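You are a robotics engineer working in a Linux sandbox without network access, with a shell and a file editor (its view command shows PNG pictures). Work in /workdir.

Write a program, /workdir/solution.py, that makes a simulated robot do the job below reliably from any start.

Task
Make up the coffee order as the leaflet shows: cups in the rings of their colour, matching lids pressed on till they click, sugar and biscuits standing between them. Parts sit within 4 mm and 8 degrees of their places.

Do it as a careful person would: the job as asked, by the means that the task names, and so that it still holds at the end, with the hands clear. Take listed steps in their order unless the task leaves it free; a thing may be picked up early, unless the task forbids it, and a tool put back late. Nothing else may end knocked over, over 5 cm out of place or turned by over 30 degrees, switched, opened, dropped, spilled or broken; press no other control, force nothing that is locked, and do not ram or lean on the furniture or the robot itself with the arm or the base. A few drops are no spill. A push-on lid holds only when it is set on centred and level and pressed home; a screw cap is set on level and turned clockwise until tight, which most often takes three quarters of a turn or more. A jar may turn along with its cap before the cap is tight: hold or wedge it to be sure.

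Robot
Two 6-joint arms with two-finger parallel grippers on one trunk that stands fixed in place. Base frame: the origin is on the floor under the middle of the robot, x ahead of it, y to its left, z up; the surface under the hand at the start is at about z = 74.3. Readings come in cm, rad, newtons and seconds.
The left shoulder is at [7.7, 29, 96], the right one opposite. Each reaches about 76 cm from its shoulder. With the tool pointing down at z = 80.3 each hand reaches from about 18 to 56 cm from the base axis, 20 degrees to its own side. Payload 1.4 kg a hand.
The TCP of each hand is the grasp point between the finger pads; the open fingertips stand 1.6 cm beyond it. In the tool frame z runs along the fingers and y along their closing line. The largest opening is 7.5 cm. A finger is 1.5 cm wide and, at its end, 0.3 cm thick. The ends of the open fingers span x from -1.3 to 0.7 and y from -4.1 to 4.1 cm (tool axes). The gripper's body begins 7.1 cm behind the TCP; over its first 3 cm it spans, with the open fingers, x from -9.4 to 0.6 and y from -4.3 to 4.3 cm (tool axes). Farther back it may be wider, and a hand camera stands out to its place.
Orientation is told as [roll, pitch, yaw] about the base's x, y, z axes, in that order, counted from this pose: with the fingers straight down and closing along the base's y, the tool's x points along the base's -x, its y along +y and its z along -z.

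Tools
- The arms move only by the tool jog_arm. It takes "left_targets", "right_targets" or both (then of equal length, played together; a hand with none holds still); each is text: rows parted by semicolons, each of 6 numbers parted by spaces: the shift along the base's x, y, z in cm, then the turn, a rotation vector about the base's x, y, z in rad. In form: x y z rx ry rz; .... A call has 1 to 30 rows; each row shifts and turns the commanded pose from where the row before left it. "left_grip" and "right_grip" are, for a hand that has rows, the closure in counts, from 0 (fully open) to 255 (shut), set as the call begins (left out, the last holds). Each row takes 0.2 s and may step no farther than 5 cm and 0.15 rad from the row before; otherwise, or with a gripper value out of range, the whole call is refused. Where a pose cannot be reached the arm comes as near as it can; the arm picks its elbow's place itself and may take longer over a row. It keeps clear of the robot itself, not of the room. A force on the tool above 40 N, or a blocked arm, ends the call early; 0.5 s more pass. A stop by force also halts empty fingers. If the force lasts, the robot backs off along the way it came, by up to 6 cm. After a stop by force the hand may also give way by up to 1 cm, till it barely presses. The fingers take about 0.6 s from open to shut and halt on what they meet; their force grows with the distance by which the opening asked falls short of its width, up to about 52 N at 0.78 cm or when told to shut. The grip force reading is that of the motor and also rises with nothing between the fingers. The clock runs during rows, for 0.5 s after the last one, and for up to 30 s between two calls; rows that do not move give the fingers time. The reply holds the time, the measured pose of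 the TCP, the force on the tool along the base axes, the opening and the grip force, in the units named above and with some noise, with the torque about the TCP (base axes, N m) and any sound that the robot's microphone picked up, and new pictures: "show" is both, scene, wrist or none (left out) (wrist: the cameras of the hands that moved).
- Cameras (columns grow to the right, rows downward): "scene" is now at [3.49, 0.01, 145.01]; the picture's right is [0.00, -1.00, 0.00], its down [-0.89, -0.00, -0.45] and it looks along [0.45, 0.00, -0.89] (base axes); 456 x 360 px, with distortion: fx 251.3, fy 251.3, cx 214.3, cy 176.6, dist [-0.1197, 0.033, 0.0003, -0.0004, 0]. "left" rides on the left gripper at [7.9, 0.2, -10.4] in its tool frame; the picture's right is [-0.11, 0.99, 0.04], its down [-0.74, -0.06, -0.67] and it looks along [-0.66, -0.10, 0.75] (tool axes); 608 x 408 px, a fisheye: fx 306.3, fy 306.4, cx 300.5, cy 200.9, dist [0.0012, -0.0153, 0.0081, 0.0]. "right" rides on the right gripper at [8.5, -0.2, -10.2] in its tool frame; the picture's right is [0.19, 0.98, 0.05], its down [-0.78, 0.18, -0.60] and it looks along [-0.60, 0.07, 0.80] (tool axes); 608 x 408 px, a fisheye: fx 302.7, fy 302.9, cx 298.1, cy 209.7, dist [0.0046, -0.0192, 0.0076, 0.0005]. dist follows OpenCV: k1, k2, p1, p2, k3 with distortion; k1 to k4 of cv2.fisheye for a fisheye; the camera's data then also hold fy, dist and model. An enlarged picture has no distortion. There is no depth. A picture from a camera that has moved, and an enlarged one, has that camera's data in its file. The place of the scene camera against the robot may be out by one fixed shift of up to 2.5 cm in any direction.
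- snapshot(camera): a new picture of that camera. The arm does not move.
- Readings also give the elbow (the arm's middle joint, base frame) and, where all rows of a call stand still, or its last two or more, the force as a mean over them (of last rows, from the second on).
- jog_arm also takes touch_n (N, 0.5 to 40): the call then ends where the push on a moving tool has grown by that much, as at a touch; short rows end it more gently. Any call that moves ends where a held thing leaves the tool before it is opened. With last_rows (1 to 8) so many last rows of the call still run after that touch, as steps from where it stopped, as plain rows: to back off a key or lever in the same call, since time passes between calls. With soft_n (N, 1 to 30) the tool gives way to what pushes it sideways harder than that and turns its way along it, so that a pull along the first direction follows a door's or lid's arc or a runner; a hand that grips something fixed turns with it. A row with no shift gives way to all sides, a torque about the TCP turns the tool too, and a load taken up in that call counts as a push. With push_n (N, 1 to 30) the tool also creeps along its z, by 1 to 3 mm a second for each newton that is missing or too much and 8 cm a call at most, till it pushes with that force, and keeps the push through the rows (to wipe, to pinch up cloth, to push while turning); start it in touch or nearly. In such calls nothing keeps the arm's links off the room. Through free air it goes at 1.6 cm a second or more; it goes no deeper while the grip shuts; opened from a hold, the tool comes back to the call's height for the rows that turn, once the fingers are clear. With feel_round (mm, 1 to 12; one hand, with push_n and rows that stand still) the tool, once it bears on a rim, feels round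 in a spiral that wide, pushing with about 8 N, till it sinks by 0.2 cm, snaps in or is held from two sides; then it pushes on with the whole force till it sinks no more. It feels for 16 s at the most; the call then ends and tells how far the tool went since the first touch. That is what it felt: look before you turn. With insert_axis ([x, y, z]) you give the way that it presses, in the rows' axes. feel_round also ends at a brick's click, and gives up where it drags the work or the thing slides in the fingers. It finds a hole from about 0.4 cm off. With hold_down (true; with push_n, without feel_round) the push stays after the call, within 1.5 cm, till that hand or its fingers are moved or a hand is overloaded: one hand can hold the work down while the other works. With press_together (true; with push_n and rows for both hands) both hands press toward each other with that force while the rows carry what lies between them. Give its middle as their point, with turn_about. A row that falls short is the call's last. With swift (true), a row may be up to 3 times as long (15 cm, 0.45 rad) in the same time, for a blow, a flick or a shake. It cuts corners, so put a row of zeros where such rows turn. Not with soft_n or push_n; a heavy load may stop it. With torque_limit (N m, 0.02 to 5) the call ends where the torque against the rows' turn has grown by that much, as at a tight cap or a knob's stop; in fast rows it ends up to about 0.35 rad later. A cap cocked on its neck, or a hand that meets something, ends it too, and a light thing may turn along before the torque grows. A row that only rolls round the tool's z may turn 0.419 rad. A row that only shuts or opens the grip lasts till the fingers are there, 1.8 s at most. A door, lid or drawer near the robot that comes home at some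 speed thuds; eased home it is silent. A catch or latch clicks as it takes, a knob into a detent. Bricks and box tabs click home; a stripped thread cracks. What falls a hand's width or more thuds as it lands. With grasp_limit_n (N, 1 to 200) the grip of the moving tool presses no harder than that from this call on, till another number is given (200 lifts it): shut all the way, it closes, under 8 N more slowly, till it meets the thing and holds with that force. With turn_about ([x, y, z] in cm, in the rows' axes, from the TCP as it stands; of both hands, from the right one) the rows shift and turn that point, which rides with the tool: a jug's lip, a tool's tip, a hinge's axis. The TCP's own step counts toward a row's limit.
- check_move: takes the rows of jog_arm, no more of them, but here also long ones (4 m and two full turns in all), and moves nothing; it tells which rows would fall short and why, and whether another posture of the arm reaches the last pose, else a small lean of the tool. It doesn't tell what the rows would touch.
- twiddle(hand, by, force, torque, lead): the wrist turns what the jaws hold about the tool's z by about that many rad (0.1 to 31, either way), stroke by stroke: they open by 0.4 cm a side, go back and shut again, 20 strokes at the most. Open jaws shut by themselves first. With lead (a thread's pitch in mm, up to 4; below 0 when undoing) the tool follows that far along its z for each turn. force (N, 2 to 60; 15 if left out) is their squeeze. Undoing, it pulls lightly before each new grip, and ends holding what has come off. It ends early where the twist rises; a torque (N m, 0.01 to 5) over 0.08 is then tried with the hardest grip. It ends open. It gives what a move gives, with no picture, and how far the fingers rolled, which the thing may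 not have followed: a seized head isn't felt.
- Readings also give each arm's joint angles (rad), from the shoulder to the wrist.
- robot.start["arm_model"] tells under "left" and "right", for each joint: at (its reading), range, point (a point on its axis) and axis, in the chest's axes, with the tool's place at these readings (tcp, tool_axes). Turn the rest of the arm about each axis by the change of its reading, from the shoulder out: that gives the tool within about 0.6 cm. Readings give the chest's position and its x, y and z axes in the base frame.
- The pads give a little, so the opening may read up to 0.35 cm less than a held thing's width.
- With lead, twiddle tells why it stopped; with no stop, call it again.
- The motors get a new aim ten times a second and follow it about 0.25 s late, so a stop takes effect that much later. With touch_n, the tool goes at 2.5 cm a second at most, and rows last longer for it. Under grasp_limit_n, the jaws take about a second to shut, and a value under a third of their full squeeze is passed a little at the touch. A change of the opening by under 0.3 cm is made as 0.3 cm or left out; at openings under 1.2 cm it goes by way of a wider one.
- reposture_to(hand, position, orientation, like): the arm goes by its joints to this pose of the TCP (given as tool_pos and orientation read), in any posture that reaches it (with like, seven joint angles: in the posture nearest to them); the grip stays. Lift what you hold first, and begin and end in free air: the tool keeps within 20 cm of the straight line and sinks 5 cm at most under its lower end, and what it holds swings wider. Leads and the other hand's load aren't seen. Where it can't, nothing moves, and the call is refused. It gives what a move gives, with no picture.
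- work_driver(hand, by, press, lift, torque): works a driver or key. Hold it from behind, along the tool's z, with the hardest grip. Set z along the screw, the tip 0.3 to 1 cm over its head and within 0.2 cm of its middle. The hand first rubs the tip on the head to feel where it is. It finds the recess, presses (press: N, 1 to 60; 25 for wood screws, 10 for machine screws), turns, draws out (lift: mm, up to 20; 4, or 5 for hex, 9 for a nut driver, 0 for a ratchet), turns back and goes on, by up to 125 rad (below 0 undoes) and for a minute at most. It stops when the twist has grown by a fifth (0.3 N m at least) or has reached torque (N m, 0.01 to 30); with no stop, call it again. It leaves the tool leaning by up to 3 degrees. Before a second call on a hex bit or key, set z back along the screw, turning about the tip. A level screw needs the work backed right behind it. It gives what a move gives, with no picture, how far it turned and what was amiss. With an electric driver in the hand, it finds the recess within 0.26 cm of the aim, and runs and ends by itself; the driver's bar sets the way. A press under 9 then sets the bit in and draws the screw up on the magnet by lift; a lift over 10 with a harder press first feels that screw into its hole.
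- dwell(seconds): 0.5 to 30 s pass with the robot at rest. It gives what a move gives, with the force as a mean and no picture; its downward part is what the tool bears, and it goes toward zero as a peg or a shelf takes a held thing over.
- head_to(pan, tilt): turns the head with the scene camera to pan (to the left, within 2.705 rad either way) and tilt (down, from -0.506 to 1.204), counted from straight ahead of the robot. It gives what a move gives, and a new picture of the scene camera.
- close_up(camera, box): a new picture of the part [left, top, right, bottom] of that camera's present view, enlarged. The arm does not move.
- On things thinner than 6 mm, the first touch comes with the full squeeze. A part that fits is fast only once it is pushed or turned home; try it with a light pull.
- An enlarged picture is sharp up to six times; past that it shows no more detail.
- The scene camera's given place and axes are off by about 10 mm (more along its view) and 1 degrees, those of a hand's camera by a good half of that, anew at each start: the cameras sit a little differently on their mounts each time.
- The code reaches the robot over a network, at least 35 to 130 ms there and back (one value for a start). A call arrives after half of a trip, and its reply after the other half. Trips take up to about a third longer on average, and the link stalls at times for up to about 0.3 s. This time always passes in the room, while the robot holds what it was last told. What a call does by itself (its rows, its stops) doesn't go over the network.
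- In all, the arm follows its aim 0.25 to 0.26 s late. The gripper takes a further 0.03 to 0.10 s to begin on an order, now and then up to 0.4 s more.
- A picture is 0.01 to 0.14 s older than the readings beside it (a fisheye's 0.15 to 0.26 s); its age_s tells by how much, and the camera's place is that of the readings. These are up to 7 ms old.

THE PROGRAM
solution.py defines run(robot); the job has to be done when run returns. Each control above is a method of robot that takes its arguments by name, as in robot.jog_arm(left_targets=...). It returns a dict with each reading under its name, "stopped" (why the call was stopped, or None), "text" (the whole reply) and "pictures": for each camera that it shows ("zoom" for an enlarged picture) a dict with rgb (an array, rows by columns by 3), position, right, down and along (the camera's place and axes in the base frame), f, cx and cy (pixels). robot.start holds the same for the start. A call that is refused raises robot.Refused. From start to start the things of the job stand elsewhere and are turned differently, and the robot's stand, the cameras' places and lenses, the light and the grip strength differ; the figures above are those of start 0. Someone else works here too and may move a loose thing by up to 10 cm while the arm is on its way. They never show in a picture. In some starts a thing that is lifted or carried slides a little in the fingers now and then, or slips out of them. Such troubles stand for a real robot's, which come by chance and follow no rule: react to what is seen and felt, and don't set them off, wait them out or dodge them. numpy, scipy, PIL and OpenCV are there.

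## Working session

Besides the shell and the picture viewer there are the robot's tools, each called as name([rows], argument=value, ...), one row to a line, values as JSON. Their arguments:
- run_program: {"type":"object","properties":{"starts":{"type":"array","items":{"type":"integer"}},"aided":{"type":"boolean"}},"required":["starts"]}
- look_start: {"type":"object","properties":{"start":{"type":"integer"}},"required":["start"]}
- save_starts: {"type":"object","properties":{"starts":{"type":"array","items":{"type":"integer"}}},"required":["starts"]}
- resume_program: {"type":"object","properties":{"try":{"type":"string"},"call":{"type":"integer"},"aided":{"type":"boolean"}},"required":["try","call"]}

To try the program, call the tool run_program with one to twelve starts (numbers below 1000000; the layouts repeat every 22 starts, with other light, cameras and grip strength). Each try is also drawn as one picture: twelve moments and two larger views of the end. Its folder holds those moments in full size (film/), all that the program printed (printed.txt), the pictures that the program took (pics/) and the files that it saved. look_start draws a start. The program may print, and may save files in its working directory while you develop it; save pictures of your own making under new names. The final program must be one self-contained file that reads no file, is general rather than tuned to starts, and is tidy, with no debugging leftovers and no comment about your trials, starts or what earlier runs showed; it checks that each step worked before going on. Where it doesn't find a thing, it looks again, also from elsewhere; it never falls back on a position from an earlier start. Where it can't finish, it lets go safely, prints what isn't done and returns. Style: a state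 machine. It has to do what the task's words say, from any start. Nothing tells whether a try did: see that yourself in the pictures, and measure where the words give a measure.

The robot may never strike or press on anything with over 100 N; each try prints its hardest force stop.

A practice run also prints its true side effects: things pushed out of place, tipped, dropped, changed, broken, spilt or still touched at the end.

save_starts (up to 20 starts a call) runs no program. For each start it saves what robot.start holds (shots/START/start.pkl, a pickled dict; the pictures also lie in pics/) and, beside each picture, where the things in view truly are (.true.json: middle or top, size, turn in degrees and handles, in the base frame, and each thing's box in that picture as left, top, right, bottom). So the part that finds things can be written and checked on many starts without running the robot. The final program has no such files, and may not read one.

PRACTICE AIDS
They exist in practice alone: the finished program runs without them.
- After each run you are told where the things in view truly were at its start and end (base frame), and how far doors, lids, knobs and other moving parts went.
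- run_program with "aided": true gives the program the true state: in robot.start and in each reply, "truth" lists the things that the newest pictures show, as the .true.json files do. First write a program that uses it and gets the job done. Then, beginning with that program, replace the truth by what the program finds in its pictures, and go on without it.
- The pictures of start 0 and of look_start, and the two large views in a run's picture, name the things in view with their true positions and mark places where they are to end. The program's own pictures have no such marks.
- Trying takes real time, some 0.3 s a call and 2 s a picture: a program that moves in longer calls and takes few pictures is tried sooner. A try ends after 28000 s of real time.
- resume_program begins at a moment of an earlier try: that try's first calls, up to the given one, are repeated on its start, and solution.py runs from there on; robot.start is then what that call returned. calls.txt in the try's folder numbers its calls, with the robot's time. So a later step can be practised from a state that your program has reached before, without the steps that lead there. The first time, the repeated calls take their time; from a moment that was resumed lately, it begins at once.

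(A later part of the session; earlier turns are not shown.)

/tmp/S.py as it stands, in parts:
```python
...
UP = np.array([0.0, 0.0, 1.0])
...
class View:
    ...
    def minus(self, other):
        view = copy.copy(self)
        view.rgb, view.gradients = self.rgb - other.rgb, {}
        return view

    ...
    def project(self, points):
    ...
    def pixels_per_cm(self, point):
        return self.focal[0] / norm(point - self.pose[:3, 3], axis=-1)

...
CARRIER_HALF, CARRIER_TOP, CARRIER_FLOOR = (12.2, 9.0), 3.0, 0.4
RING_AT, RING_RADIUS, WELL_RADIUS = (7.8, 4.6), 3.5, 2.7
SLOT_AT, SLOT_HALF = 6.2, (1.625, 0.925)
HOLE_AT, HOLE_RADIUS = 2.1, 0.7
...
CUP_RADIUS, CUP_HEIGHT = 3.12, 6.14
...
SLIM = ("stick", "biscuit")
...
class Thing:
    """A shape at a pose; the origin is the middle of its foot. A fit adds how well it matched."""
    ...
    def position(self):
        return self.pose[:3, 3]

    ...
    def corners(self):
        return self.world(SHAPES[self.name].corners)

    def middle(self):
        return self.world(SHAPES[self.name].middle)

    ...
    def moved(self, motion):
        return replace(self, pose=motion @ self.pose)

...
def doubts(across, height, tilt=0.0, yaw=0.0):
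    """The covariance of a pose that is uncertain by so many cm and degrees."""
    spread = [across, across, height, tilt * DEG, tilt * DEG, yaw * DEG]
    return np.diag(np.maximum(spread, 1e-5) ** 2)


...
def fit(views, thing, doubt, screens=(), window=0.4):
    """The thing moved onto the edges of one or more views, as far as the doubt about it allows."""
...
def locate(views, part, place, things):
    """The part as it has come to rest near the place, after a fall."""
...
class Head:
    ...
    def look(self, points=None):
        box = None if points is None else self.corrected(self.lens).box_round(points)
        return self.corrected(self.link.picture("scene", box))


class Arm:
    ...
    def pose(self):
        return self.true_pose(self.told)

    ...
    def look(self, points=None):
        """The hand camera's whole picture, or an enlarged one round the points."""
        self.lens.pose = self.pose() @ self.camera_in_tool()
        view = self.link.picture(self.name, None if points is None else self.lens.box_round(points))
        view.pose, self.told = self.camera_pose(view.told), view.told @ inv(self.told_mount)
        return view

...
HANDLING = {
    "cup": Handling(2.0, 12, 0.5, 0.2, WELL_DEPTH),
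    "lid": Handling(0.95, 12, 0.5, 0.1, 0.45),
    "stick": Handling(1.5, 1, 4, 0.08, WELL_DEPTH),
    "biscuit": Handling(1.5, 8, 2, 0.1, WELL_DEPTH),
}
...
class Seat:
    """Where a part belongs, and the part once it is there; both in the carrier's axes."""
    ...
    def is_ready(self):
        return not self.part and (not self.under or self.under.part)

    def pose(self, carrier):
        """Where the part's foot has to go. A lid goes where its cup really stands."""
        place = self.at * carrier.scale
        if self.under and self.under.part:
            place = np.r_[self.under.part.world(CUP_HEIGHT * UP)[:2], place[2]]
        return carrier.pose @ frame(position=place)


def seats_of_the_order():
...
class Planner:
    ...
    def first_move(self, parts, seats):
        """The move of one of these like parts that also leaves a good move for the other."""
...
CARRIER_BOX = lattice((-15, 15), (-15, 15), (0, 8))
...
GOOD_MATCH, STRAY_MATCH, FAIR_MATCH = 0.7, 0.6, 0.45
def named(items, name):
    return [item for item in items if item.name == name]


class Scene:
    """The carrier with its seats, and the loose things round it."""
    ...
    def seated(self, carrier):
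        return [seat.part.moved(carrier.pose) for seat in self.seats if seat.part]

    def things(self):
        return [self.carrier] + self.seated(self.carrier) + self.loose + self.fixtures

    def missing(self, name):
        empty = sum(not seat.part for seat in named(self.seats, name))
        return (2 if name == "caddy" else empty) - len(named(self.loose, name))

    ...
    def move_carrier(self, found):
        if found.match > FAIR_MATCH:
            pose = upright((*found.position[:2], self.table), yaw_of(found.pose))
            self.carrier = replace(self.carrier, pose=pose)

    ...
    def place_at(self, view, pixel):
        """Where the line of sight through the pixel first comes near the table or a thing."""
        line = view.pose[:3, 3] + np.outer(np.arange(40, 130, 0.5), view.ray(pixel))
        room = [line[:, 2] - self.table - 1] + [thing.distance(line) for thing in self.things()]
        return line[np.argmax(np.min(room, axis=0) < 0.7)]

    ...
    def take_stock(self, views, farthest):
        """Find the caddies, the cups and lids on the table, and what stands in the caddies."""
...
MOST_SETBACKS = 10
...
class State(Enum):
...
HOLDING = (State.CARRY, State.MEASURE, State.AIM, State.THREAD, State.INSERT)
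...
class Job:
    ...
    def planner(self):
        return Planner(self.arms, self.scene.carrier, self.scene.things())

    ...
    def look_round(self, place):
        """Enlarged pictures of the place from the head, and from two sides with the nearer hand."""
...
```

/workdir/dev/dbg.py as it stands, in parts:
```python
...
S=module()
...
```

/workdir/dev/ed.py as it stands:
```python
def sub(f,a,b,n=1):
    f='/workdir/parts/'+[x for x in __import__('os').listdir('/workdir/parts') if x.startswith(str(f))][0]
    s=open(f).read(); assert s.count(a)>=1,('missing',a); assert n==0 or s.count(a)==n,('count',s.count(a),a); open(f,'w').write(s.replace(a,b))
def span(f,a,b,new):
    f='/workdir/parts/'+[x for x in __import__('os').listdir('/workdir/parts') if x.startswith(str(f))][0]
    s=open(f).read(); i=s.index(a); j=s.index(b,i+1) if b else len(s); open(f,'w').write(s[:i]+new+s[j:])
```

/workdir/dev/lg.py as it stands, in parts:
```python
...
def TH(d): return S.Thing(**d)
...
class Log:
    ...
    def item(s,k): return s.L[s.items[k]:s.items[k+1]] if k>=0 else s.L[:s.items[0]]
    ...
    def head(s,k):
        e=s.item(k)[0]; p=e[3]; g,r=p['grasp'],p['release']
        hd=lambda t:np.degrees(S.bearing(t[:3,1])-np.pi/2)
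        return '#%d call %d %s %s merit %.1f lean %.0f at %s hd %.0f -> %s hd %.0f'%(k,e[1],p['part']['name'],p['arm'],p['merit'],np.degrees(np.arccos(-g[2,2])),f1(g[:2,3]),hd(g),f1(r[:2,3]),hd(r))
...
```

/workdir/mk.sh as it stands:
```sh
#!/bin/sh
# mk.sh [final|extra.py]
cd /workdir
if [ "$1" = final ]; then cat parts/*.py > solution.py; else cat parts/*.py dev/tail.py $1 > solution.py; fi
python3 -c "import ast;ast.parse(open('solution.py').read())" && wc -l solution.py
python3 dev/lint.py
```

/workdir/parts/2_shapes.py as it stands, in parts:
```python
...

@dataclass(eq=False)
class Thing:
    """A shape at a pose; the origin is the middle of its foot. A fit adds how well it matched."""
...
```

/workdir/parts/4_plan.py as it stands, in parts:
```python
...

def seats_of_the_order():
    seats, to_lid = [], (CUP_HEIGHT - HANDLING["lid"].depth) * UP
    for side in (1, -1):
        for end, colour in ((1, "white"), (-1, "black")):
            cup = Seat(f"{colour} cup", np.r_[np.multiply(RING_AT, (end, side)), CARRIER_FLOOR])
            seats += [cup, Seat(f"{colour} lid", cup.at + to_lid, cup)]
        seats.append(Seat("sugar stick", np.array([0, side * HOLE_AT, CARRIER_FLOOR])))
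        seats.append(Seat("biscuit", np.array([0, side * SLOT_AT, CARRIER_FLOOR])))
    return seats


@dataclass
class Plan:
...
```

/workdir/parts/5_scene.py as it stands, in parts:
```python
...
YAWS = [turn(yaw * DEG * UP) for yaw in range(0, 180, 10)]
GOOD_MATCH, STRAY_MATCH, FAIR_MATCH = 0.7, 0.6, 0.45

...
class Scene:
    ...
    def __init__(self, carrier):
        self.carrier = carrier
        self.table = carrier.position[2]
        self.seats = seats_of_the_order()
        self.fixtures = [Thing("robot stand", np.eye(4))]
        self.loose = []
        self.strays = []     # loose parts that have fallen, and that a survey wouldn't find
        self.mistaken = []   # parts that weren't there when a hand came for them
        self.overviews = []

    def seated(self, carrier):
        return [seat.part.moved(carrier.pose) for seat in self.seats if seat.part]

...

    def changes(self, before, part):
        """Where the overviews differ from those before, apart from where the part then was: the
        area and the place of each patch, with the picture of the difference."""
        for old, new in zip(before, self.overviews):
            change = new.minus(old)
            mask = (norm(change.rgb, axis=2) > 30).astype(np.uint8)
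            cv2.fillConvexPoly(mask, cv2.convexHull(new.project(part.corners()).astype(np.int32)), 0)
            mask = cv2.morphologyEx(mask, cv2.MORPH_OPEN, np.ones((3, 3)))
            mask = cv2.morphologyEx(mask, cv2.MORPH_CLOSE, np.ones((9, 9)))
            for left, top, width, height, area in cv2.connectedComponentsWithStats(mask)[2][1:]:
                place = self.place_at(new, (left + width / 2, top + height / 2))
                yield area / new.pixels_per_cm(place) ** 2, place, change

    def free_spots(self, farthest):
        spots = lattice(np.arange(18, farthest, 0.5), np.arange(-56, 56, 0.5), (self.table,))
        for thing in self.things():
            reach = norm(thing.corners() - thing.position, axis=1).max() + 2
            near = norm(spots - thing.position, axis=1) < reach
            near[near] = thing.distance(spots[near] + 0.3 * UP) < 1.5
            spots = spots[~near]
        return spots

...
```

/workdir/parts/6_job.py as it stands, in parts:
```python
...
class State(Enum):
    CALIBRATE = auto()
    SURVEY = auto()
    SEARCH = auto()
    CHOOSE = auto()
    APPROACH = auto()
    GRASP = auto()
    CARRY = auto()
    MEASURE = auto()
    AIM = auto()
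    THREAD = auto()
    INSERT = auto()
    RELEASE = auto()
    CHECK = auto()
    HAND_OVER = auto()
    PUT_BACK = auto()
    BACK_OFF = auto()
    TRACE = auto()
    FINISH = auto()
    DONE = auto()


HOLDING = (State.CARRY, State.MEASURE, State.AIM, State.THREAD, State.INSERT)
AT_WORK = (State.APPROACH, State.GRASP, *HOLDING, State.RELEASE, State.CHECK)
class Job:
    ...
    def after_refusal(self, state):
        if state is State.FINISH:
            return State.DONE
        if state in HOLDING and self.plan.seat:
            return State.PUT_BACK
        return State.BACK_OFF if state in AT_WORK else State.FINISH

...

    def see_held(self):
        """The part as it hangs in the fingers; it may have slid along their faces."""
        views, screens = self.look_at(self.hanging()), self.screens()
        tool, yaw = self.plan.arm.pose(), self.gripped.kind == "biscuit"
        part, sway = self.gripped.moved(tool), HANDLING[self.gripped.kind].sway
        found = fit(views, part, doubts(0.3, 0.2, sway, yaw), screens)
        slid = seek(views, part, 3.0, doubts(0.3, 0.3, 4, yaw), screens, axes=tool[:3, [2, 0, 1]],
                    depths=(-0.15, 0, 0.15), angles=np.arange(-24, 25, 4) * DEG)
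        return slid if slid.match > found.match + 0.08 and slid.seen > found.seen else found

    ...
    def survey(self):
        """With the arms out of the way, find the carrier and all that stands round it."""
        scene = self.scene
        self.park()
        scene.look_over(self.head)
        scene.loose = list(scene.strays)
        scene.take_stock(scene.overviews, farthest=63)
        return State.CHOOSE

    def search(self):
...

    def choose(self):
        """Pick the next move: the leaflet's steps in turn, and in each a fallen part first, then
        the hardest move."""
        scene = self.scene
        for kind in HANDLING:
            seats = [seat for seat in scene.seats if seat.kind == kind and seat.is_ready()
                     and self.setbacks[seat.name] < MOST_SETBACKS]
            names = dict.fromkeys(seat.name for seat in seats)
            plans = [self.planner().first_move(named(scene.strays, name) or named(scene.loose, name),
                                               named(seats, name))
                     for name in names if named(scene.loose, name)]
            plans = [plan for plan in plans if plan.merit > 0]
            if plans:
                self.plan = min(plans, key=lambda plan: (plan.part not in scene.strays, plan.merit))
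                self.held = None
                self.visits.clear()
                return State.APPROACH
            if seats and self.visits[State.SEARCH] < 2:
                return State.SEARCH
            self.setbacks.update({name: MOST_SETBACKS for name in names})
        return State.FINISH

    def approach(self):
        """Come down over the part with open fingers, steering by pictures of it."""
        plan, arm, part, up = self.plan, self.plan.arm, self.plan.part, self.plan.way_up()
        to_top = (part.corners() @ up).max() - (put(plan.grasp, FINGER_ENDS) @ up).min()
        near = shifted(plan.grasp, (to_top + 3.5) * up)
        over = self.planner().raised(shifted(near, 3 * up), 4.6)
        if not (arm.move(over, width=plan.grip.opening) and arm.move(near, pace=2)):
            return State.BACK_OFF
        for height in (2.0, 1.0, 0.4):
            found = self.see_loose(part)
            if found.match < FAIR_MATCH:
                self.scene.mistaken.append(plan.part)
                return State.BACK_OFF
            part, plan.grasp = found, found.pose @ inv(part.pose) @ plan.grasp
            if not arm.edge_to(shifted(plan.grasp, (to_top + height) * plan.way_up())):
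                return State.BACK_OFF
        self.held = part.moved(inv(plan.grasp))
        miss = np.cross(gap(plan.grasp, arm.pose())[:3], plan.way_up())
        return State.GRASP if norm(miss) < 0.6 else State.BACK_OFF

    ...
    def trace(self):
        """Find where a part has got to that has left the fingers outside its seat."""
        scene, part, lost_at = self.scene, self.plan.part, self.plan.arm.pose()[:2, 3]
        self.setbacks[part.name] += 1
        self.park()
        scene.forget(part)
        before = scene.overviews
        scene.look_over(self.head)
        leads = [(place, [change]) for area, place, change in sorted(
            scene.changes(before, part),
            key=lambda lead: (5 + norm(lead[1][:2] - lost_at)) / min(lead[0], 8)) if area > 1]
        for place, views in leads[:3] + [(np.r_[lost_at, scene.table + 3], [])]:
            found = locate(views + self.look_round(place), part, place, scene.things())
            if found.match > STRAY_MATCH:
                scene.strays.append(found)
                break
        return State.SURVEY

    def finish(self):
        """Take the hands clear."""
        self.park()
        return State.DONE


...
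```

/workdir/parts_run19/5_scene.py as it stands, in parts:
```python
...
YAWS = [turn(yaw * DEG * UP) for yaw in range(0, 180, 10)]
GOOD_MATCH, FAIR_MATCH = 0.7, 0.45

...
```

```bash
cd /workdir/dev && cat ed.py && cat tail.py && cat x5.py && cat lint.py && cat dbg.py && cat lg.py && cat sm.py && cat t50.py
```

```text
def sub(f,a,b,n=1):
    f='/workdir/parts/'+[x for x in __import__('os').listdir('/workdir/parts') if x.startswith(str(f))][0]
    s=open(f).read(); assert s.count(a)>=1,('missing',a); assert n==0 or s.count(a)==n,('count',s.count(a),a); open(f,'w').write(s.replace(a,b))
def span(f,a,b,new):
    f='/workdir/parts/'+[x for x in __import__('os').listdir('/workdir/parts') if x.startswith(str(f))][0]
    s=open(f).read(); i=s.index(a); j=s.index(b,i+1) if b else len(s); open(f,'w').write(s[:i]+new+s[j:])


# ================= DEBUG TAIL
import pickle, time, traceback, copy, os
_LOG = []
_T0 = time.time()
_OUT = []
def _note(*a):
    _OUT.append(" ".join(str(x) for x in a))
class _Robot:
    def __init__(s, r):
        s.r = r; s.start = r.start; s.Refused = r.Refused; s.n = 0; s.truth = r.start.get("truth")
    def __getattr__(s, name):
        def f(**k):
            r = getattr(s.r, name)(**k); s.n += 1
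            s.truth = r.get("truth", s.truth)
            _LOG.append(("call", s.n, name, k, {a: b for a, b in r.items() if a != "pictures"}))
            return r
        return f
def _plain(t):
    return dict(name=t.name, pose=t.pose.copy(), scale=t.scale, match=t.match, seen=t.seen)
_depth = [0]; _VIEWS = {}
def _wrap(name):
    g = globals(); f = g[name]
    import inspect; sig = inspect.signature(f)
    def w(*a, **k):
        _depth[0] += 1
        try: r = f(*a, **k)
        finally: _depth[0] -= 1
        if not _depth[0]:
            b = sig.bind(*a, **k).arguments; vs = list(np.ravel(a[0])); v = vs[0]
            res = [(c, _plain(t)) for c, t in r] if isinstance(r, list) else _plain(r)
            _LOG.append((name, v.n, v.pose.copy(), _plain(a[1]), [_plain(t) for t in b.get("screens", ())], res, b.get("doubt"), [(u.n, u.pose.copy()) for u in vs[1:]]))
        return r
    g[name] = w
for _n in ("fit", "seek", "scan", "find_carrier"): _wrap(_n)
_vi = View.__init__
def _view_init(s, p):
    _vi(s, p); s.n = len(_VIEWS); _VIEWS[s.n] = (_R[0].n, dict(p, rgb=cv2.imencode(".jpg", np.asarray(p["rgb"], np.uint8), [cv2.IMWRITE_JPEG_QUALITY, 97, cv2.IMWRITE_JPEG_SAMPLING_FACTOR, cv2.IMWRITE_JPEG_SAMPLING_FACTOR_444])[1].tobytes()))
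View.__init__ = _view_init
_R = [None]
def _state(name):
    f = getattr(Job, name)
    def w(s):
        p = s.plan
        _LOG.append(("state", _R[0].n, name, p and dict(merit=p.merit, arm=p.arm.name, part=_plain(p.part), grasp=p.grasp, release=p.release, seat=p.seat and p.seat.at),
                     s.scene and _plain(s.scene.carrier), [(a.errors.copy(), a.mount.copy(), a.told_mount.copy(), a.fingertips_match) for a in s.arms], [_plain(t) for t in s.scene.loose] if s.scene else []))
        if _STOP(s, name): return State.DONE
        return f(s)
    setattr(Job, name, w)
for _s in State:
    if _s is not State.DONE: _state(_s.name.lower())
def _STOP(s, name): return False
def run(robot):
    _R[0] = _Robot(robot)
    try: Job(_R[0]).run()
    except Exception: traceback.print_exc(limit=-2, file=__import__("sys").stdout)
    finally:
        pickle.dump((_LOG, _VIEWS, robot.start), open("log.pkl", "wb"))
        print("calls", _R[0].n, "views", len(_VIEWS), "real %.0f cpu %.0f" % (time.time() - _T0, time.process_time()))
_ps = print_lag
def print_lag(a, b):
    r = _ps(a, b); _LOG.append(("print", b, r)); return r
_loc = locate
def locate(views, part, place, things):
    _depth[0] += 1
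    try: r = _loc(views, part, place, things)
    finally: _depth[0] -= 1
    _LOG.append(("locate", [(v.n, v.pose.copy()) for v in views], _plain(part), place, [_plain(t) for t in things], _plain(r)))
    return r

# ---- practice only: open the fingers on the way, to exercise the recovery
_rng = [None]; _count = Counter()
_carry = Job.carry
def _drop(s):
    if _rng[0] is None:
        r = _rng[0] = np.random.default_rng(int(abs(s.scene.carrier.position.sum()) * 10))
        s._which = {"cup": {int(r.integers(2, 7))}, "lid": {1, int(r.integers(3, 6))}, "stick": {int(r.integers(1, 3))}, "biscuit": {int(r.integers(1, 3))}}
    plan, arm, kind = s.plan, s.plan.arm, s.plan.part.kind
    if not plan.seat: return _carry(s)
    _count[kind] += 1
    if _count[kind] not in s._which[kind]: return _carry(s)
    s.lift()
    over = s.planner().raised(plan.release, norm(s.held.position))
    g = gap(over, arm.pose()); f = _rng[0].uniform(0.3, 0.9)
    arm.edge_to(nudged(arm.pose(), f * g), pace=2.5)
    least = arm.least_width
    _LOG.append(("state", _R[0].n, "DROP", None, None, None, []))
    arm.play([g / max(norm(g[:3]) / 2.5, norm(g[3:]) / .13)] * 2 + [np.zeros(6)] * 3, width=min(7.5, arm.width() + (1.0 if kind == "stick" else 0.7)))
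    arm.grip(0)
    arm.least_width = least
    return _carry(s)
Job.carry = _drop
MOST_SETBACKS = 14
import dis,sys,types,builtins,ast,re
src=open('/workdir/solution.py').read(); m=types.ModuleType('S'); sys.modules['S']=m; code=compile(src,'s','exec')
known=set(dir(builtins))|{i.argval for i in dis.get_instructions(code) if i.opname.startswith('STORE')}; used=set()
def walk(c):
    for i in dis.get_instructions(c):
        if i.opname=='LOAD_GLOBAL' and i.argval not in known: print('UNDEFINED',i.argval,c.co_name)
    for k in c.co_consts:
        if isinstance(k,types.CodeType): walk(k)
walk(code); main=src.split('# ================= DEBUG')[0]
for a in set(re.findall(r'\b(?:self|arm|scene|plan|watcher|handling|State)\.(\w+)',main)):
    if not re.search(r'def %s\b|\b%s\b[\w., ]* = |    %s: '%(a,a,a),main): print('NO ATTR',a)
for a in set(re.findall(r'def (\w+)',main))|set(re.findall(r'\b([A-Z_]{3,})\b',main)):
    if len(re.findall(r'\b%s\b'%a,main,re.I))<2 and a not in('YZX','BORDER_REPLICATE') and not a.startswith('TM_'): print('UNUSED',a)
import sys,glob,types,pickle,cv2,numpy as np
sys.path[:0]=['/workdir']
from mont import mont
np.set_printoptions(precision=2,suppress=True,linewidth=200)
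def source(): return ''.join(open(f).read() for f in sorted(glob.glob('/workdir/parts/*.py')))
def module():
    m=types.ModuleType('S'); sys.modules['S']=m; open('/tmp/S.py','w').write(source()); exec(compile(source(),'/tmp/S.py','exec'),m.__dict__); return m
S=module()
def draw(view,things,screens=(),crop=None,size=400,txt=''):
    I=np.clip(view.rgb,0,255).astype(np.uint8)[...,::-1]; A=[S.outline(view,t,screens)[1] for t in things]
    lo=np.zeros(2); w,h=view.size
    if crop and len(np.vstack(A)):
        B=np.vstack([view.project(t.corners()) for t in things]); w=h=(B.max(0)-B.min(0)).max()*crop; lo=(B.min(0)+B.max(0))/2-w/2
    k=size/w; I=cv2.warpAffine(I,np.array([[k,0,-k*lo[0]],[0,k,-k*lo[1]]]),(size,int(h*k)),flags=cv2.INTER_CUBIC)
    for px,col in zip(A,[(0,255,0),(255,0,255),(255,255,0),(0,0,255)]*9):
        for u in (px-lo)*k: cv2.circle(I,(int(u[0]*8),int(u[1]*8)),9,col,-1,cv2.LINE_AA,3)
    cv2.putText(I,txt,(3,14),0,.45,(0,255,255),1,cv2.LINE_AA)
    return I
def tool(r,h):
    a,b,c=r[h+'_orientation']; return S.frame(S.tool_axes(c,-b,a),r[h+'_tool_pos'])
def tune(name,make,x0,cases,doubt,steps,rounds=4,win=.2):
    """coordinate search of shape parameters; cases: [view,thing,screens]"""
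    def cost(x,keep=False):
        make(x); c=0
        for k in cases:
            v,t,sc=k
            f=S.fit(v,t,doubt,sc,window=win)
            if keep: k.append(f) if False else None; res.append(f)
            P,px,n,ti=S.outline(v,f,sc); o,real=S.nearest_edges(v,px,n,ti,.15*v.pixels_per_cm(f.position)); o=o/v.pixels_per_cm(f.position)
            c+=np.mean(np.log1p((np.where(real,o,.15)/.015)**2))
        return c/len(cases)
    x=np.array(x0,float); st=np.array(steps,float)*np.ones(len(x)); best=cost(x)
    for r in range(rounds):
        for i in range(len(x)):
            for sg in (1,-1):
                moved=False
                while True:
                    y=x.copy(); y[i]+=sg*st[i]; c=cost(y)
                    if c<best-1e-4: best,x,moved=c,y,True
                    else: break
                if moved: break
        print(r,'%.3f'%best,np.round(x,3).tolist()); st*=.6
    res=[]; cost(x,True); return x,res
from dbg import *
import re
NM={'black piccolo cup':'black cup','white piccolo cup':'white cup','black piccolo lid':'black lid','white piccolo lid':'white lid','wrapped biscuit':'biscuit','sugar stick':'sugar stick','sugar caddy':'caddy','cup carrier':'carrier'}
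def TH(d): return S.Thing(**d)
def f1(a,n=1): return '['+' '.join('%.*f'%(n,x) for x in a)+']'
class Log:
    def __init__(s,run):
        d=glob.glob('/workdir/runs/%03d_start%s'%tuple(int(x) for x in run.split(':')))[0]; s.dir=d
        s.L,s.V,s.start=pickle.load(open(d+'/log.pkl','rb'))
        s.items=[]
        for i,e in enumerate(s.L):
            if e[0]=='state' and e[2]=='approach': s.items.append(i)
        s.items.append(len(s.L))
    def view(s,e):
        p=s.V[e[1]][1]
        if isinstance(p['rgb'],bytes): p=dict(p,rgb=cv2.imdecode(np.frombuffer(p['rgb'],np.uint8),1))
        v=S.View(p); v.pose=e[2]; return v
    def arm(s,e):
        class F: pass
        R=F(); R.start=s.start; a=S.Arm(S.Link(R),e[3]['arm']); a.errors,a.mount,a.told_mount,_=e[5][a.name=='right']; return a
    def item(s,k): return s.L[s.items[k]:s.items[k+1]] if k>=0 else s.L[:s.items[0]]
    def pic(s,e,crop=1.3,size=330):
        v=s.view(e); res=[TH(t) for c,t in e[5]] if isinstance(e[5],list) else [TH(e[5])]
        return draw(v,res,[TH(t) for t in e[4]],crop=crop if len(res)==1 and res[0].name!='carrier' else None,size=size,txt='v%d %s %.2f'%(e[1],res[0].name,res[0].match) if res else '')
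    def pics(s,ids,cols=4,**k): mont([s.pic(e,**k) for e in s.L if e[0] in('fit','seek','find_carrier') and e[1] in ids],'/workdir/v/a.png',cols)
    def head(s,k):
        e=s.item(k)[0]; p=e[3]; g,r=p['grasp'],p['release']
        hd=lambda t:np.degrees(S.bearing(t[:3,1])-np.pi/2)
        return '#%d call %d %s %s merit %.1f lean %.0f at %s hd %.0f -> %s hd %.0f'%(k,e[1],p['part']['name'],p['arm'],p['merit'],np.degrees(np.arccos(-g[2,2])),f1(g[:2,3]),hd(g),f1(r[:2,3]),hd(r))
    def show(s,k,states=None,calls=True):
        I=s.item(k); a=s.arm(I[0]); h=a.name; print(s.head(k)); on=True; nm=I[0][3]['part']['name']; z0=I[0][4]['pose'][2,3]
        for e in I:
            if e[0]=='state':
                on=states is None and e[2] not in('survey','choose') or states is not None and e[2] in states
                if on: print('--',e[2])
            elif e[0]=='call' and h+'_tool_pos' in e[4]:
                r=e[4]; a.link.readings=r; a.told=a.read_pose(); k_=e[3]
                if not(on and calls): continue
                rows=np.array([[float(x) for x in q.split()] for q in k_.get(h+'_targets','0 0 0 0 0 0').split(';')]); P=a.pose()[:3,3]
                T=[t for t in r.get('truth',[]) if NM.get(t['name'])==nm]; t=min(T,key=lambda t:S.norm(P[:2]-t['centre'][:2])) if T else None
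                ex={x:y for x,y in r.items() if not re.match('left_|right_|chest|head |t$|text|truth|.* joints allow|stops so|stopped in',x) and y is not None}
                print(e[1],f1(rows.sum(0)[:3],2),{x.replace(h+'_',''):y for x,y in k_.items() if 'targets' not in x} or '','->',f1(P-[0,0,z0],2),'F',f1(r[h+'_ft_force'],0),'w%.2f g%.0f'%(r[h+'_gripper_width'],r[h+'_grip_force']),'T'+f1(t['centre'])+str(t.get('tilt','')) if t else '',ex or '')
            elif e[0] in('fit','seek','find_carrier') and on:
                f=TH(e[5]); g=S.gap(f.pose,e[3]['pose'])
                print('     v%d %s m%.2f n%d d%s r%s at %s'%(e[1],f.name,f.match,f.seen,f1(g[:3],2),f1(np.degrees(g[3:])),f1(f.position-[0,0,z0],2)))
    def truth(s,I,j,name,p):
        T=next((e[4]['truth'] for e in I[j::-1] if e[0]=='call' and any(NM.get(t['name'])==name for t in e[4].get('truth',[]))),[])
        T=[t for t in T if NM.get(t['name'])==name]
        return min(T,key=lambda t:S.norm(p-t['centre'])) if T else None
    def summary(s,all=True):
        for k in range(len(s.items)-1):
            I=s.item(k); st=''.join({'approach':'a','grasp':'g','carry':'c','measure':'m','check':'C','put_back':'P','aim':'A','thread':'T','insert':'I','release':'R','back_off':'B','trace':'t','hand_over':'H','DROP':'!','search':'s'}.get(e[2],'' if e[2] in('survey','choose','finish') else '('+e[2]+')') for e in I if e[0]=='state')
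            ev=[(e[1],e[4].get('heard') or e[4].get('stopped')[15:60]) for e in I if e[0]=='call' and (e[4].get('stopped') or e[4].get('heard') not in(None,'snap'))]
            if '!' in st: ev=[x for x in ev if x[1]!='thud']
            loc=''
            for j,e in enumerate(I):
                if e[0]=='locate':
                    f=TH(e[5]); t=s.truth(I,j,f.name,f.middle())
                    loc+=' <m%.2f t%.0f %s T%s%s>'%(f.match,np.degrees(S.tilt_of(f.pose)),f1(f.middle(),0),t and f1(t['centre'],0),t and t.get('tilt',''))
            if all or loc or ev or st not in('agcmAIRC','agcmATIRC','agcmAAIRC','agcmAATIRC'):
                p=I[0][3]; print('#%d c%d %s %s m%.1f t%.0f l%.0f>%.0f'%(k,I[0][1],p['part']['name'],p['arm'][0],p['merit'],np.degrees(S.tilt_of(p['part']['pose'])),np.degrees(np.arccos(-p['grasp'][2,2])),np.degrees(np.arccos(-p['release'][2,2]))),st,ev or '',loc)
    def locpics(s,k,size=300):
        ims=[]
        for e in s.item(k):
            if e[0]=='locate':
                ims+=[draw(s.view((0,n,p)),[TH(e[5])],[TH(t) for t in e[4]],size=size,txt='v%d'%n) for n,p in e[1][-3:]]
        return ims
from lg import *
for d in sorted(glob.glob('/workdir/runs/%03d_start*'%int(sys.argv[1]))):
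    r=d.split('/')[-1].replace('_start',':')
    if len(sys.argv)>2 and r.split(':')[1] not in sys.argv[2:]: continue
    print('==',r); Log(r).summary(False)
import glob,pickle,sys,re
for d in sorted(glob.glob('/workdir/runs/*_start*')):
    n=int(d.split('/')[-1][:3])
    if len(sys.argv)>1 and n<int(sys.argv[1]): continue
    try: L=pickle.load(open(d+'/log.pkl','rb'))[0]
    except Exception as x: continue
    try:
        C=[e for e in L if e[0]=='call']
        ev=[(e[1],e[4]['t'],(e[4].get('stopped') or '')[11:62],e[4].get('heard')) for e in C if e[4].get('stopped') or e[4].get('heard') not in (None,'snap')]
        ng=sum('grasp_limit_n' in e[3] for e in C)
        print(d.split('/')[-1],ng,ev[:3] or '',end=' | ' if not ev else '\n')
    except Exception as x: pass
```

```bash
cd /workdir && ls && ls runs | tail -30 && ls -t dev | head -30 && cat dev/t62.py && df -h /workdir | tail -1
```

```text
dev
mk.sh
mont.py
parts
parts_run17
parts_run19
parts_run9
pics
runs
shots
solution.py
start0
v
017_start96
017_start97
018_start110
018_start111
018_start112
018_start113
018_start114
018_start115
018_start116
018_start117
018_start118
018_start119
018_start5
018_start8
019_start132
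019_start133
019_start134
019_start135
019_start136
019_start137
019_start138
019_start139
019_start140
019_start141
020_start154
020_start155
020_start156
020_start157
020_start158
020_start159
t62.py
t61.py
t60.py
sm.py
lg.py
x5.py
tail.py
t59.py
t58.py
t57.py
t53.py
t56.py
t52.py
t55.py
t54.py
dr.py
x4.py
t51.py
t50.py
e3.py
t45.py
t44.py
t43.py
t40.py
t37.py
lint.py
x3.py
e2.py
t42.py
t41.py
from lg import *
import os
from multiprocessing import Pool
D={d[0]:d for d in pickle.load(open('/tmp/leaf.pkl','rb'))}
def data(r):
    f='/tmp/sv_%s.pkl'%r
    if not os.path.exists(f):
        g=Log(r); out=[]
        for k in (-1,1,3,5,7,9):
            I=g.item(k); J=[j for j,e in enumerate(I) if e[0]=='scan'][:2]
            if len(J)<2: continue
            T={}
            for e in [e for e in I[:J[0]] if e[0]=='call'][-3:]:
                for t in e[4].get('truth',[]): T[t['name'],tuple(t['centre'])]=t
            P=[]
            for j in J:
                p=dict(g.V[I[j][1]][1])
                if isinstance(p['rgb'],bytes): p['rgb']=cv2.imdecode(np.frombuffer(p['rgb'],np.uint8),1)
                P.append((p,I[j][2]))
            out.append((k,P,I[J[0]][4],list(T.values())))
        pickle.dump(out,open(f,'wb'))
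    return pickle.load(open(f,'rb'))
def one(r):
    d=D[r.split(':')[1]]; v=S.View(d[1]); v.pose=d[2]; s0=S.Scene(TH(d[5])); s0.find_leaflet(v); bad=[]; sc_={}
    for k,P,scr,T in data(r):
        sc=S.Scene(TH(scr[0])); sc.fixtures=s0.fixtures; c=sc.carrier
        for t in map(TH,scr[1:]):
            seat=min(S.named(sc.seats,t.name),key=lambda s:S.norm(s.pose(c)[:3,3]-t.position)); seat.part=t.moved(S.inv(c.pose))
        V=[]
        for p,pose in P: v=S.View(p); v.pose=pose; V.append(v)
        sc.take_stock(V,63); off=c.world(1.5*S.UP)-next(t for t in T if t['name']=='cup carrier')['centre']
        T=[t for t in T if NM.get(t['name'],'carrier')not in('carrier','caddy') and c.distance(np.r_[(t['centre']+off)[:2],c.position[2]+1])>0]
        for t in T:
            m=[x for x in S.named(sc.loose,NM[t['name']]) if S.norm(x.middle()-t['centre']-off)<1.8]
            if not m: bad.append('%s/%d miss %s%s'%(r,k,NM[t['name']],f1(t['centre'][:2],0)))
            else: sc_.setdefault(m[0].name,[]).append(max(S.clearness(v,m[0],[c]+sc.fixtures) for v in V if v.shows(v.project(m[0].middle()))))
        for x in sc.loose:
            if x.name!='caddy' and not any(NM[t['name']]==x.name and S.norm(x.middle()-t['centre']-off)<1.8 for t in T): bad.append('%s/%d false %s%s'%(r,k,x.name,f1(x.position[:2],0)))
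    return bad,sc_
RUNS=['17:%d'%i for i in range(88,98) if i!=90]+['18:%d'%i for i in (110,111,112,113,115,116,117,118,119,5)]
if __name__=='__main__':
    with Pool(2) as P: R=P.map(one,RUNS,1)
    print('; '.join(sum([b for b,_ in R],[])))
    for n in R[0][1]: a=np.sort(sum([s.get(n,[]) for _,s in R],[])); print(n,len(a),a[:5],'%.2f'%np.median(a))
/dev/vda        252G   19G   63G  24% /
```

```bash
cd /workdir && cp -r parts parts_run20b && cd dev && cat > e4.py <<'EOF'
from ed import *
span(4,'def seats_of_the_order','@dataclass\nclass Plan','''def seats_of_the_order():
    """All seats, in the order of the leaflet's steps."""
    sides, to_lid = (1, -1), (CUP_HEIGHT - HANDLING["lid"].depth) * UP
    cups = [Seat(f"{colour} cup", np.r_[np.multiply(RING_AT, (end, side)), CARRIER_FLOOR])
            for side in sides for end, colour in ((1, "white"), (-1, "black"))]
    lids = [Seat(cup.name.replace("cup", "lid"), cup.at + to_lid, cup) for cup in cups]
    return cups + lids + [Seat(name, np.array([0, side * y, CARRIER_FLOOR]))
                          for name, y in (("sugar stick", HOLE_AT), ("biscuit", SLOT_AT))
                          for side in sides]


''')
sub(5,'''        self.overviews = []

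''','''        self.overviews = []
        self.outset = None   # the first overviews, and the loose things that were found in them

''')
span(5,'    def changes(self','    def free_spots','''    def changes(self, before, known):
        """Where the overviews differ from those before, apart from the known things: the area
        and the place of each patch, with the picture of the difference."""
        for old, new in zip(before, self.overviews):
            change = new.minus(old)
            mask = (norm(change.rgb, axis=2) > 30).astype(np.uint8)
            for thing in known:
                pixels = new.project(thing.corners()).astype(np.int32)
                cv2.fillConvexPoly(mask, cv2.convexHull(pixels), 0)
            mask = cv2.morphologyEx(mask, cv2.MORPH_OPEN, np.ones((3, 3)))
            mask = cv2.morphologyEx(mask, cv2.MORPH_CLOSE, np.ones((9, 9)))
            for left, top, width, height, area in cv2.connectedComponentsWithStats(mask)[2][1:]:
                place = self.place_at(new, (left + width / 2, top + height / 2))
                yield area / new.pixels_per_cm(place) ** 2, place, change

    def add_stray(self, found):
        """Take the fit for a fallen part if it is clear and of no known thing; tells if so."""
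        apart = min(norm(thing.middle() - found.middle()) for thing in self.things())
        if found.match < (0.75 if found.kind == "stick" else 0.6) or apart < 1.2:
            return False
        self.strays.append(found)
        self.loose.append(found)
        return True

    def shows_seated(self, views, seat):
        """Whether one of the views shows the seat's part in its place."""
        part = seat.part.moved(self.carrier.pose)
        screens = [self.carrier] + [other.part.moved(self.carrier.pose) for other in self.seats
                                    if other.part and other not in (seat, seat.under)]
        return any(fit(view, part, doubts(0.15, 0.1, 1), screens).match > 0.3 for view in views)

''')
sub(5,'GOOD_MATCH, STRAY_MATCH, FAIR_MATCH = 0.7, 0.6, 0.45','GOOD_MATCH, FAIR_MATCH = 0.7, 0.45')
sub(6,'''    SEARCH = auto()
''','''    SEARCH = auto()
    COMB = auto()
''')
sub(6,'''    FINISH = auto()
''','''    REVIEW = auto()
    FINISH = auto()
''')
sub(6,'''    def see_held(self):''','''    def follow(self, part, changes, lost_at):
        """Look for a fallen part where the table has changed, first near where it was lost."""
        changes = sorted(changes, key=lambda c: (5 + norm(c[1][:2] - lost_at)) / min(c[0], 8))
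        leads = [(place, [change]) for area, place, change in changes if area > 1]
        for place, views in leads[:3] + [(np.r_[lost_at, self.scene.table + 3], [])]:
            views += self.look_round(place)
            if self.scene.add_stray(locate(views, part, place, self.scene.things())):
                break

    def open_seats(self):
        """The seats of the leaflet's first step that is neither done nor given up."""
        seats = [seat for seat in self.scene.seats
                 if seat.is_ready() and self.setbacks[seat.name] < MOST_SETBACKS]
        return [seat for seat in seats if seat.kind == seats[0].kind]

    def see_held(self):''')
sub(6,'''        scene.take_stock(scene.overviews, farthest=63)
''','''        scene.take_stock(scene.overviews, farthest=63)
        scene.outset = scene.outset or (scene.overviews, list(scene.loose))
''')
span(6,'    def choose(self','    def approach','''    def comb(self):
        """A part is still missing: look wherever the table has changed since the outset."""
        scene = self.scene
        before, loose = scene.outset
        known = loose + scene.loose + scene.seated(scene.carrier)
        for name in dict.fromkeys(seat.name for seat in self.open_seats()):
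            if scene.missing(name):
                self.follow(Thing(name, np.eye(4), scene.carrier.scale),
                            scene.changes(before, known), scene.carrier.position[:2])
        return State.CHOOSE

    def choose(self):
        """Pick the next move of this step: that of a fallen part first, then the hardest."""
        scene, seats = self.scene, self.open_seats()
        if not seats:
            return State.REVIEW
        names = dict.fromkeys(seat.name for seat in seats)
        plans = [self.planner().first_move(parts, named(seats, name)) for name in names
                 if (parts := named(scene.strays, name) or named(scene.loose, name))]
        plans = [plan for plan in plans if plan.merit > 0]
        if plans:
            self.plan = min(plans, key=lambda plan: (plan.part not in scene.strays, plan.merit))
            self.held = None
            self.visits.clear()
            return State.APPROACH
        for state in (State.SEARCH, State.COMB):
            if not self.visits[state]:
                return state
        self.setbacks.update({name: MOST_SETBACKS for name in names})
        self.visits.clear()
        return State.CHOOSE

''')
span(6,'''        leads = [(place, [change]) for area, place, change in sorted(''','    def finish','''        self.follow(part, scene.changes(before, [part]), lost_at)
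        return State.SURVEY

    def review(self):
        """See whether the lids, sticks and biscuits are all still in their seats."""
        scene = self.scene
        view = self.head.look(scene.carrier.position + CARRIER_BOX)
        for seat in scene.seats:
            if seat.part and seat.kind != "cup" and not scene.shows_seated([view], seat):
                place = seat.part.moved(scene.carrier.pose).middle()
                if not scene.shows_seated(self.look_round(place), seat):
                    seat.part = None
                    self.setbacks[seat.name] += 2
        return State.SURVEY if self.open_seats() else State.FINISH

''')
EOF
python3 e4.py && cd .. && ./mk.sh && python3 --version && cd dev && cat > t63.py <<'EOF'
from lg import *
from multiprocessing import Pool
def one(d):
    r=d.split('/')[-1].replace('_start',':'); g=Log(r)
    I=g.item(len(g.items)-2); j=max(i for i,e in enumerate(I) if e[0]=='state' and e[2]=='survey')
    e=next(e for e in I[j:] if e[0]=='seek'); v=g.view(e); sc=S.Scene(TH(e[3])); c=sc.carrier
    for t in map(TH,e[4]):
        seat=min(S.named(sc.seats,t.name),key=lambda s:S.norm(s.pose(c)[:3,3]-t.position)); seat.part=t.moved(S.inv(c.pose))
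    sc.move_carrier(TH(e[5])); out=[]
    for seat in sc.seats:
        if seat.part and seat.kind!='cup':
            part=seat.part.moved(sc.carrier.pose)
            screens=[sc.carrier]+[o.part.moved(sc.carrier.pose) for o in sc.seats if o.part and o not in (seat,seat.under)]
            out.append((seat.name,S.fit(v,part,S.doubts(.15,.1,1),screens).match,r))
    return out
if __name__=='__main__':
    with Pool(2) as P: R=sum(P.map(one,[d for n in (17,18,20) for d in sorted(glob.glob('/workdir/runs/%03d_start*'%n))],1),[])
    for n in dict.fromkeys(r[0] for r in R): print(n,['%.2f %s'%x for x in sorted(r[1:] for r in R if r[0]==n)[:5]])
EOF
export OMP_NUM_THREADS=1; time python3 t63.py
```

```text
2111 solution.py
NO ATTR mean
UNUSED ZYZ
UNUSED INTER_LINEAR
UNUSED MORPH_OPEN
UNUSED MORPH_CLOSE
Python 3.13.15multiprocessing.pool.RemoteTraceback: 
"""
Traceback (most recent call last):
  File "/workdir/dev/t63.py", line 4, in one
    r=d.split('/')[-1].replace('_start',':'); g=Log(r)
                                                ~~~^^^
  File "/workdir/dev/lg.py", line 9, in __init__
    s.L,s.V,s.start=pickle.load(open(d+'/log.pkl','rb'))
                                ~~~~^^^^^^^^^^^^^^^^^^^
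FileNotFoundError: [Errno 2] No such file or directory: '/workdir/runs/018_start114/log.pkl'
"""

The above exception was the direct cause of the following exception:

Traceback (most recent call last):
  File "/workdir/dev/t63.py", line 17, in <module>
    with Pool(2) as P: R=sum(P.map(one,[d for n in (17,18,20) for d in sorted(glob.glob('/workdir/runs/%03d_start*'%n))],1),[])
                             ~~~~~^^^^^^^^^^^^^^^^^^^^^^^^^^^^^^^^^^^^^^^^^^^^^^^^^^^^^^^^^^^^^^^^^^^^^^^^^^^^^^^^^^^^^^^^^
FileNotFoundError: [Errno 2] No such file or directory: '/workdir/runs/018_start114/log.pkl'

real	0m3.844s
user	0m3.972s
sys	0m2.351s
```

```bash
cd /workdir/dev && export OMP_NUM_THREADS=1; ls ../runs/018_start114; cat ../runs/018_start114/printed.txt; sed -i "s#\[d for n in (17,18,20) for d in sorted(glob.glob('/workdir/runs/%03d_start\*'%n))\]#[d[:-8] for n in (17,18,20) for d in sorted(glob.glob('/workdir/runs/%03d_start*/log.pkl'%n))]#" t63.py; time python3 t63.py 2>&1 | tail
```

```text
calls.txt
film
film.png
pics
printed.txt
solution.py
The order is made up.
white lid ['0.70 018:117', '0.72 017:95', '0.76 018:117', '0.78 017:92', '0.80 017:95']
black lid ['0.26 020:155', '0.30 017:93', '0.35 018:116', '0.37 017:94', '0.56 018:115']
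sugar stick ['0.06 020:156', '0.38 020:155', '0.63 020:154', '0.64 020:159', '0.69 018:5']
biscuit ['0.66 017:95', '0.67 017:97', '0.69 018:117', '0.71 018:119', '0.71 018:119']
real	0m3.825s
user	0m4.365s
sys	0m1.904s
```

```bash
cd /workdir/dev && cat > e5.py <<'EOF'
from ed import *
sub(6,'See whether the lids, sticks and biscuits are all still in their seats.','See whether the sticks and biscuits, which only stand in their seats, are still there.')
sub(6,'seat.kind != "cup" and not scene.shows_seated','seat.kind in SLIM and not scene.shows_seated')
sub(5,'if other.part and other not in (seat, seat.under)]','if other.part and other is not seat]')
sub(6,'HOLDING = (State.CARRY, State.MEASURE, State.AIM, State.THREAD, State.INSERT)','HOLDING = (State.CARRY, State.MEASURE, State.AIM, State.THREAD, State.INSERT, State.HAND_OVER)')
sub(6,'if state in HOLDING and self.plan.seat:','if state in HOLDING and (self.plan.seat or self.plan.hands_over):')
EOF
python3 e5.py; cd ..; awk 'length>100{print FILENAME":"FNR": "length": "$0}' parts/*.py
```

```text
parts/2_shapes.py:425: 104:         each = [seek(view, thing, 0.36, doubts(0.2, 0.2), screens, view.pose[:3, :3]) for view in views]
parts/2_shapes.py:426: 102:         thing = fit([view.shifted(thing.position - seen.position) for view, seen in zip(views, each)],
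parts/2_shapes.py:578: 106:         _, score, _, (column, row) = cv2.minMaxLoc(cv2.matchTemplate(plan, pattern, cv2.TM_CCOEFF_NORMED))
parts/3_arm.py:57: 108:         self.lens = self.corrected(View(self.link.call("head_to", pan=pan, tilt=tilt)["pictures"]["scene"]))
parts/3_arm.py:129: 105:         off_body = min(norm((camera - self.shoulder)[:2]) - 8.3, max(camera[0] - 18.8, camera[2] - 86.8))
parts/3_arm.py:130: 105:         return min(reach, off_body, 12 * (WRIST_LIMITS - abs(angles[3:])).min(), 12 * (1.48 - angles[2]))
parts/3_arm.py:210: 101:         rows = [*first, *np.outer(np.diff(along ** 2 * (3 - 2 * along)), step), *np.zeros((rest, 6))]
parts/3_arm.py:214: 103:         """Go half of the way to a told pose that is turned far, the way round that suits the wrist."""
parts/3_arm.py:302: 102:         self.sightings.append((owner, view.told, view.pose, found, np.linalg.cholesky(inv(spread)).T))
parts/3_arm.py:323: 102:         start = np.r_[self.carrier.position, yaw_of(self.carrier.pose) / DEG, 50 * self.carrier.scale,
parts/4_plan.py:242: 101:             offer = best_of(self.move(part, [frame(turn([arm.side * 90 * DEG, 0, 0]), place)], [arm])
parts/4_plan.py:261: 103:             ranked.append((plan.merit > 0, merits.min() + 0.1 * (plan.merit + merits[1:].sum()), plan))
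parts/4_plan.py:265: 104:         return best_of([plan, *(self.relay(part, self.rests(part), lambda _: goals) for part in parts)])
parts/5_scene.py:45: 103:                           angles=np.arange(-18, 19, 3) * DEG) for scale in np.arange(0.92, 1.1, 0.02)),
parts/5_scene.py:131: 114:             if self.missing(name) and all(norm(other.position - thing.position) > (3 if thing.kind in SLIM else 5)
parts/6_job.py:166: 102:         """The part under the open hand. The height of one at rest is known better than it is seen."""
parts/6_job.py:207: 110:             level = replace(self.scene.carrier, pose=frame(self.scene.carrier.pose[:3, :3], carrier.position))
parts/6_job.py:418: 101:         """Ease a stick into its hole. A catch on the rim can't be felt, but its print stays back."""
parts/6_job.py:475: 102:         found = part = replace(part, pose=goal @ upright((0, 0, 0), yaw_of(part.pose) - yaw_of(goal)))
```

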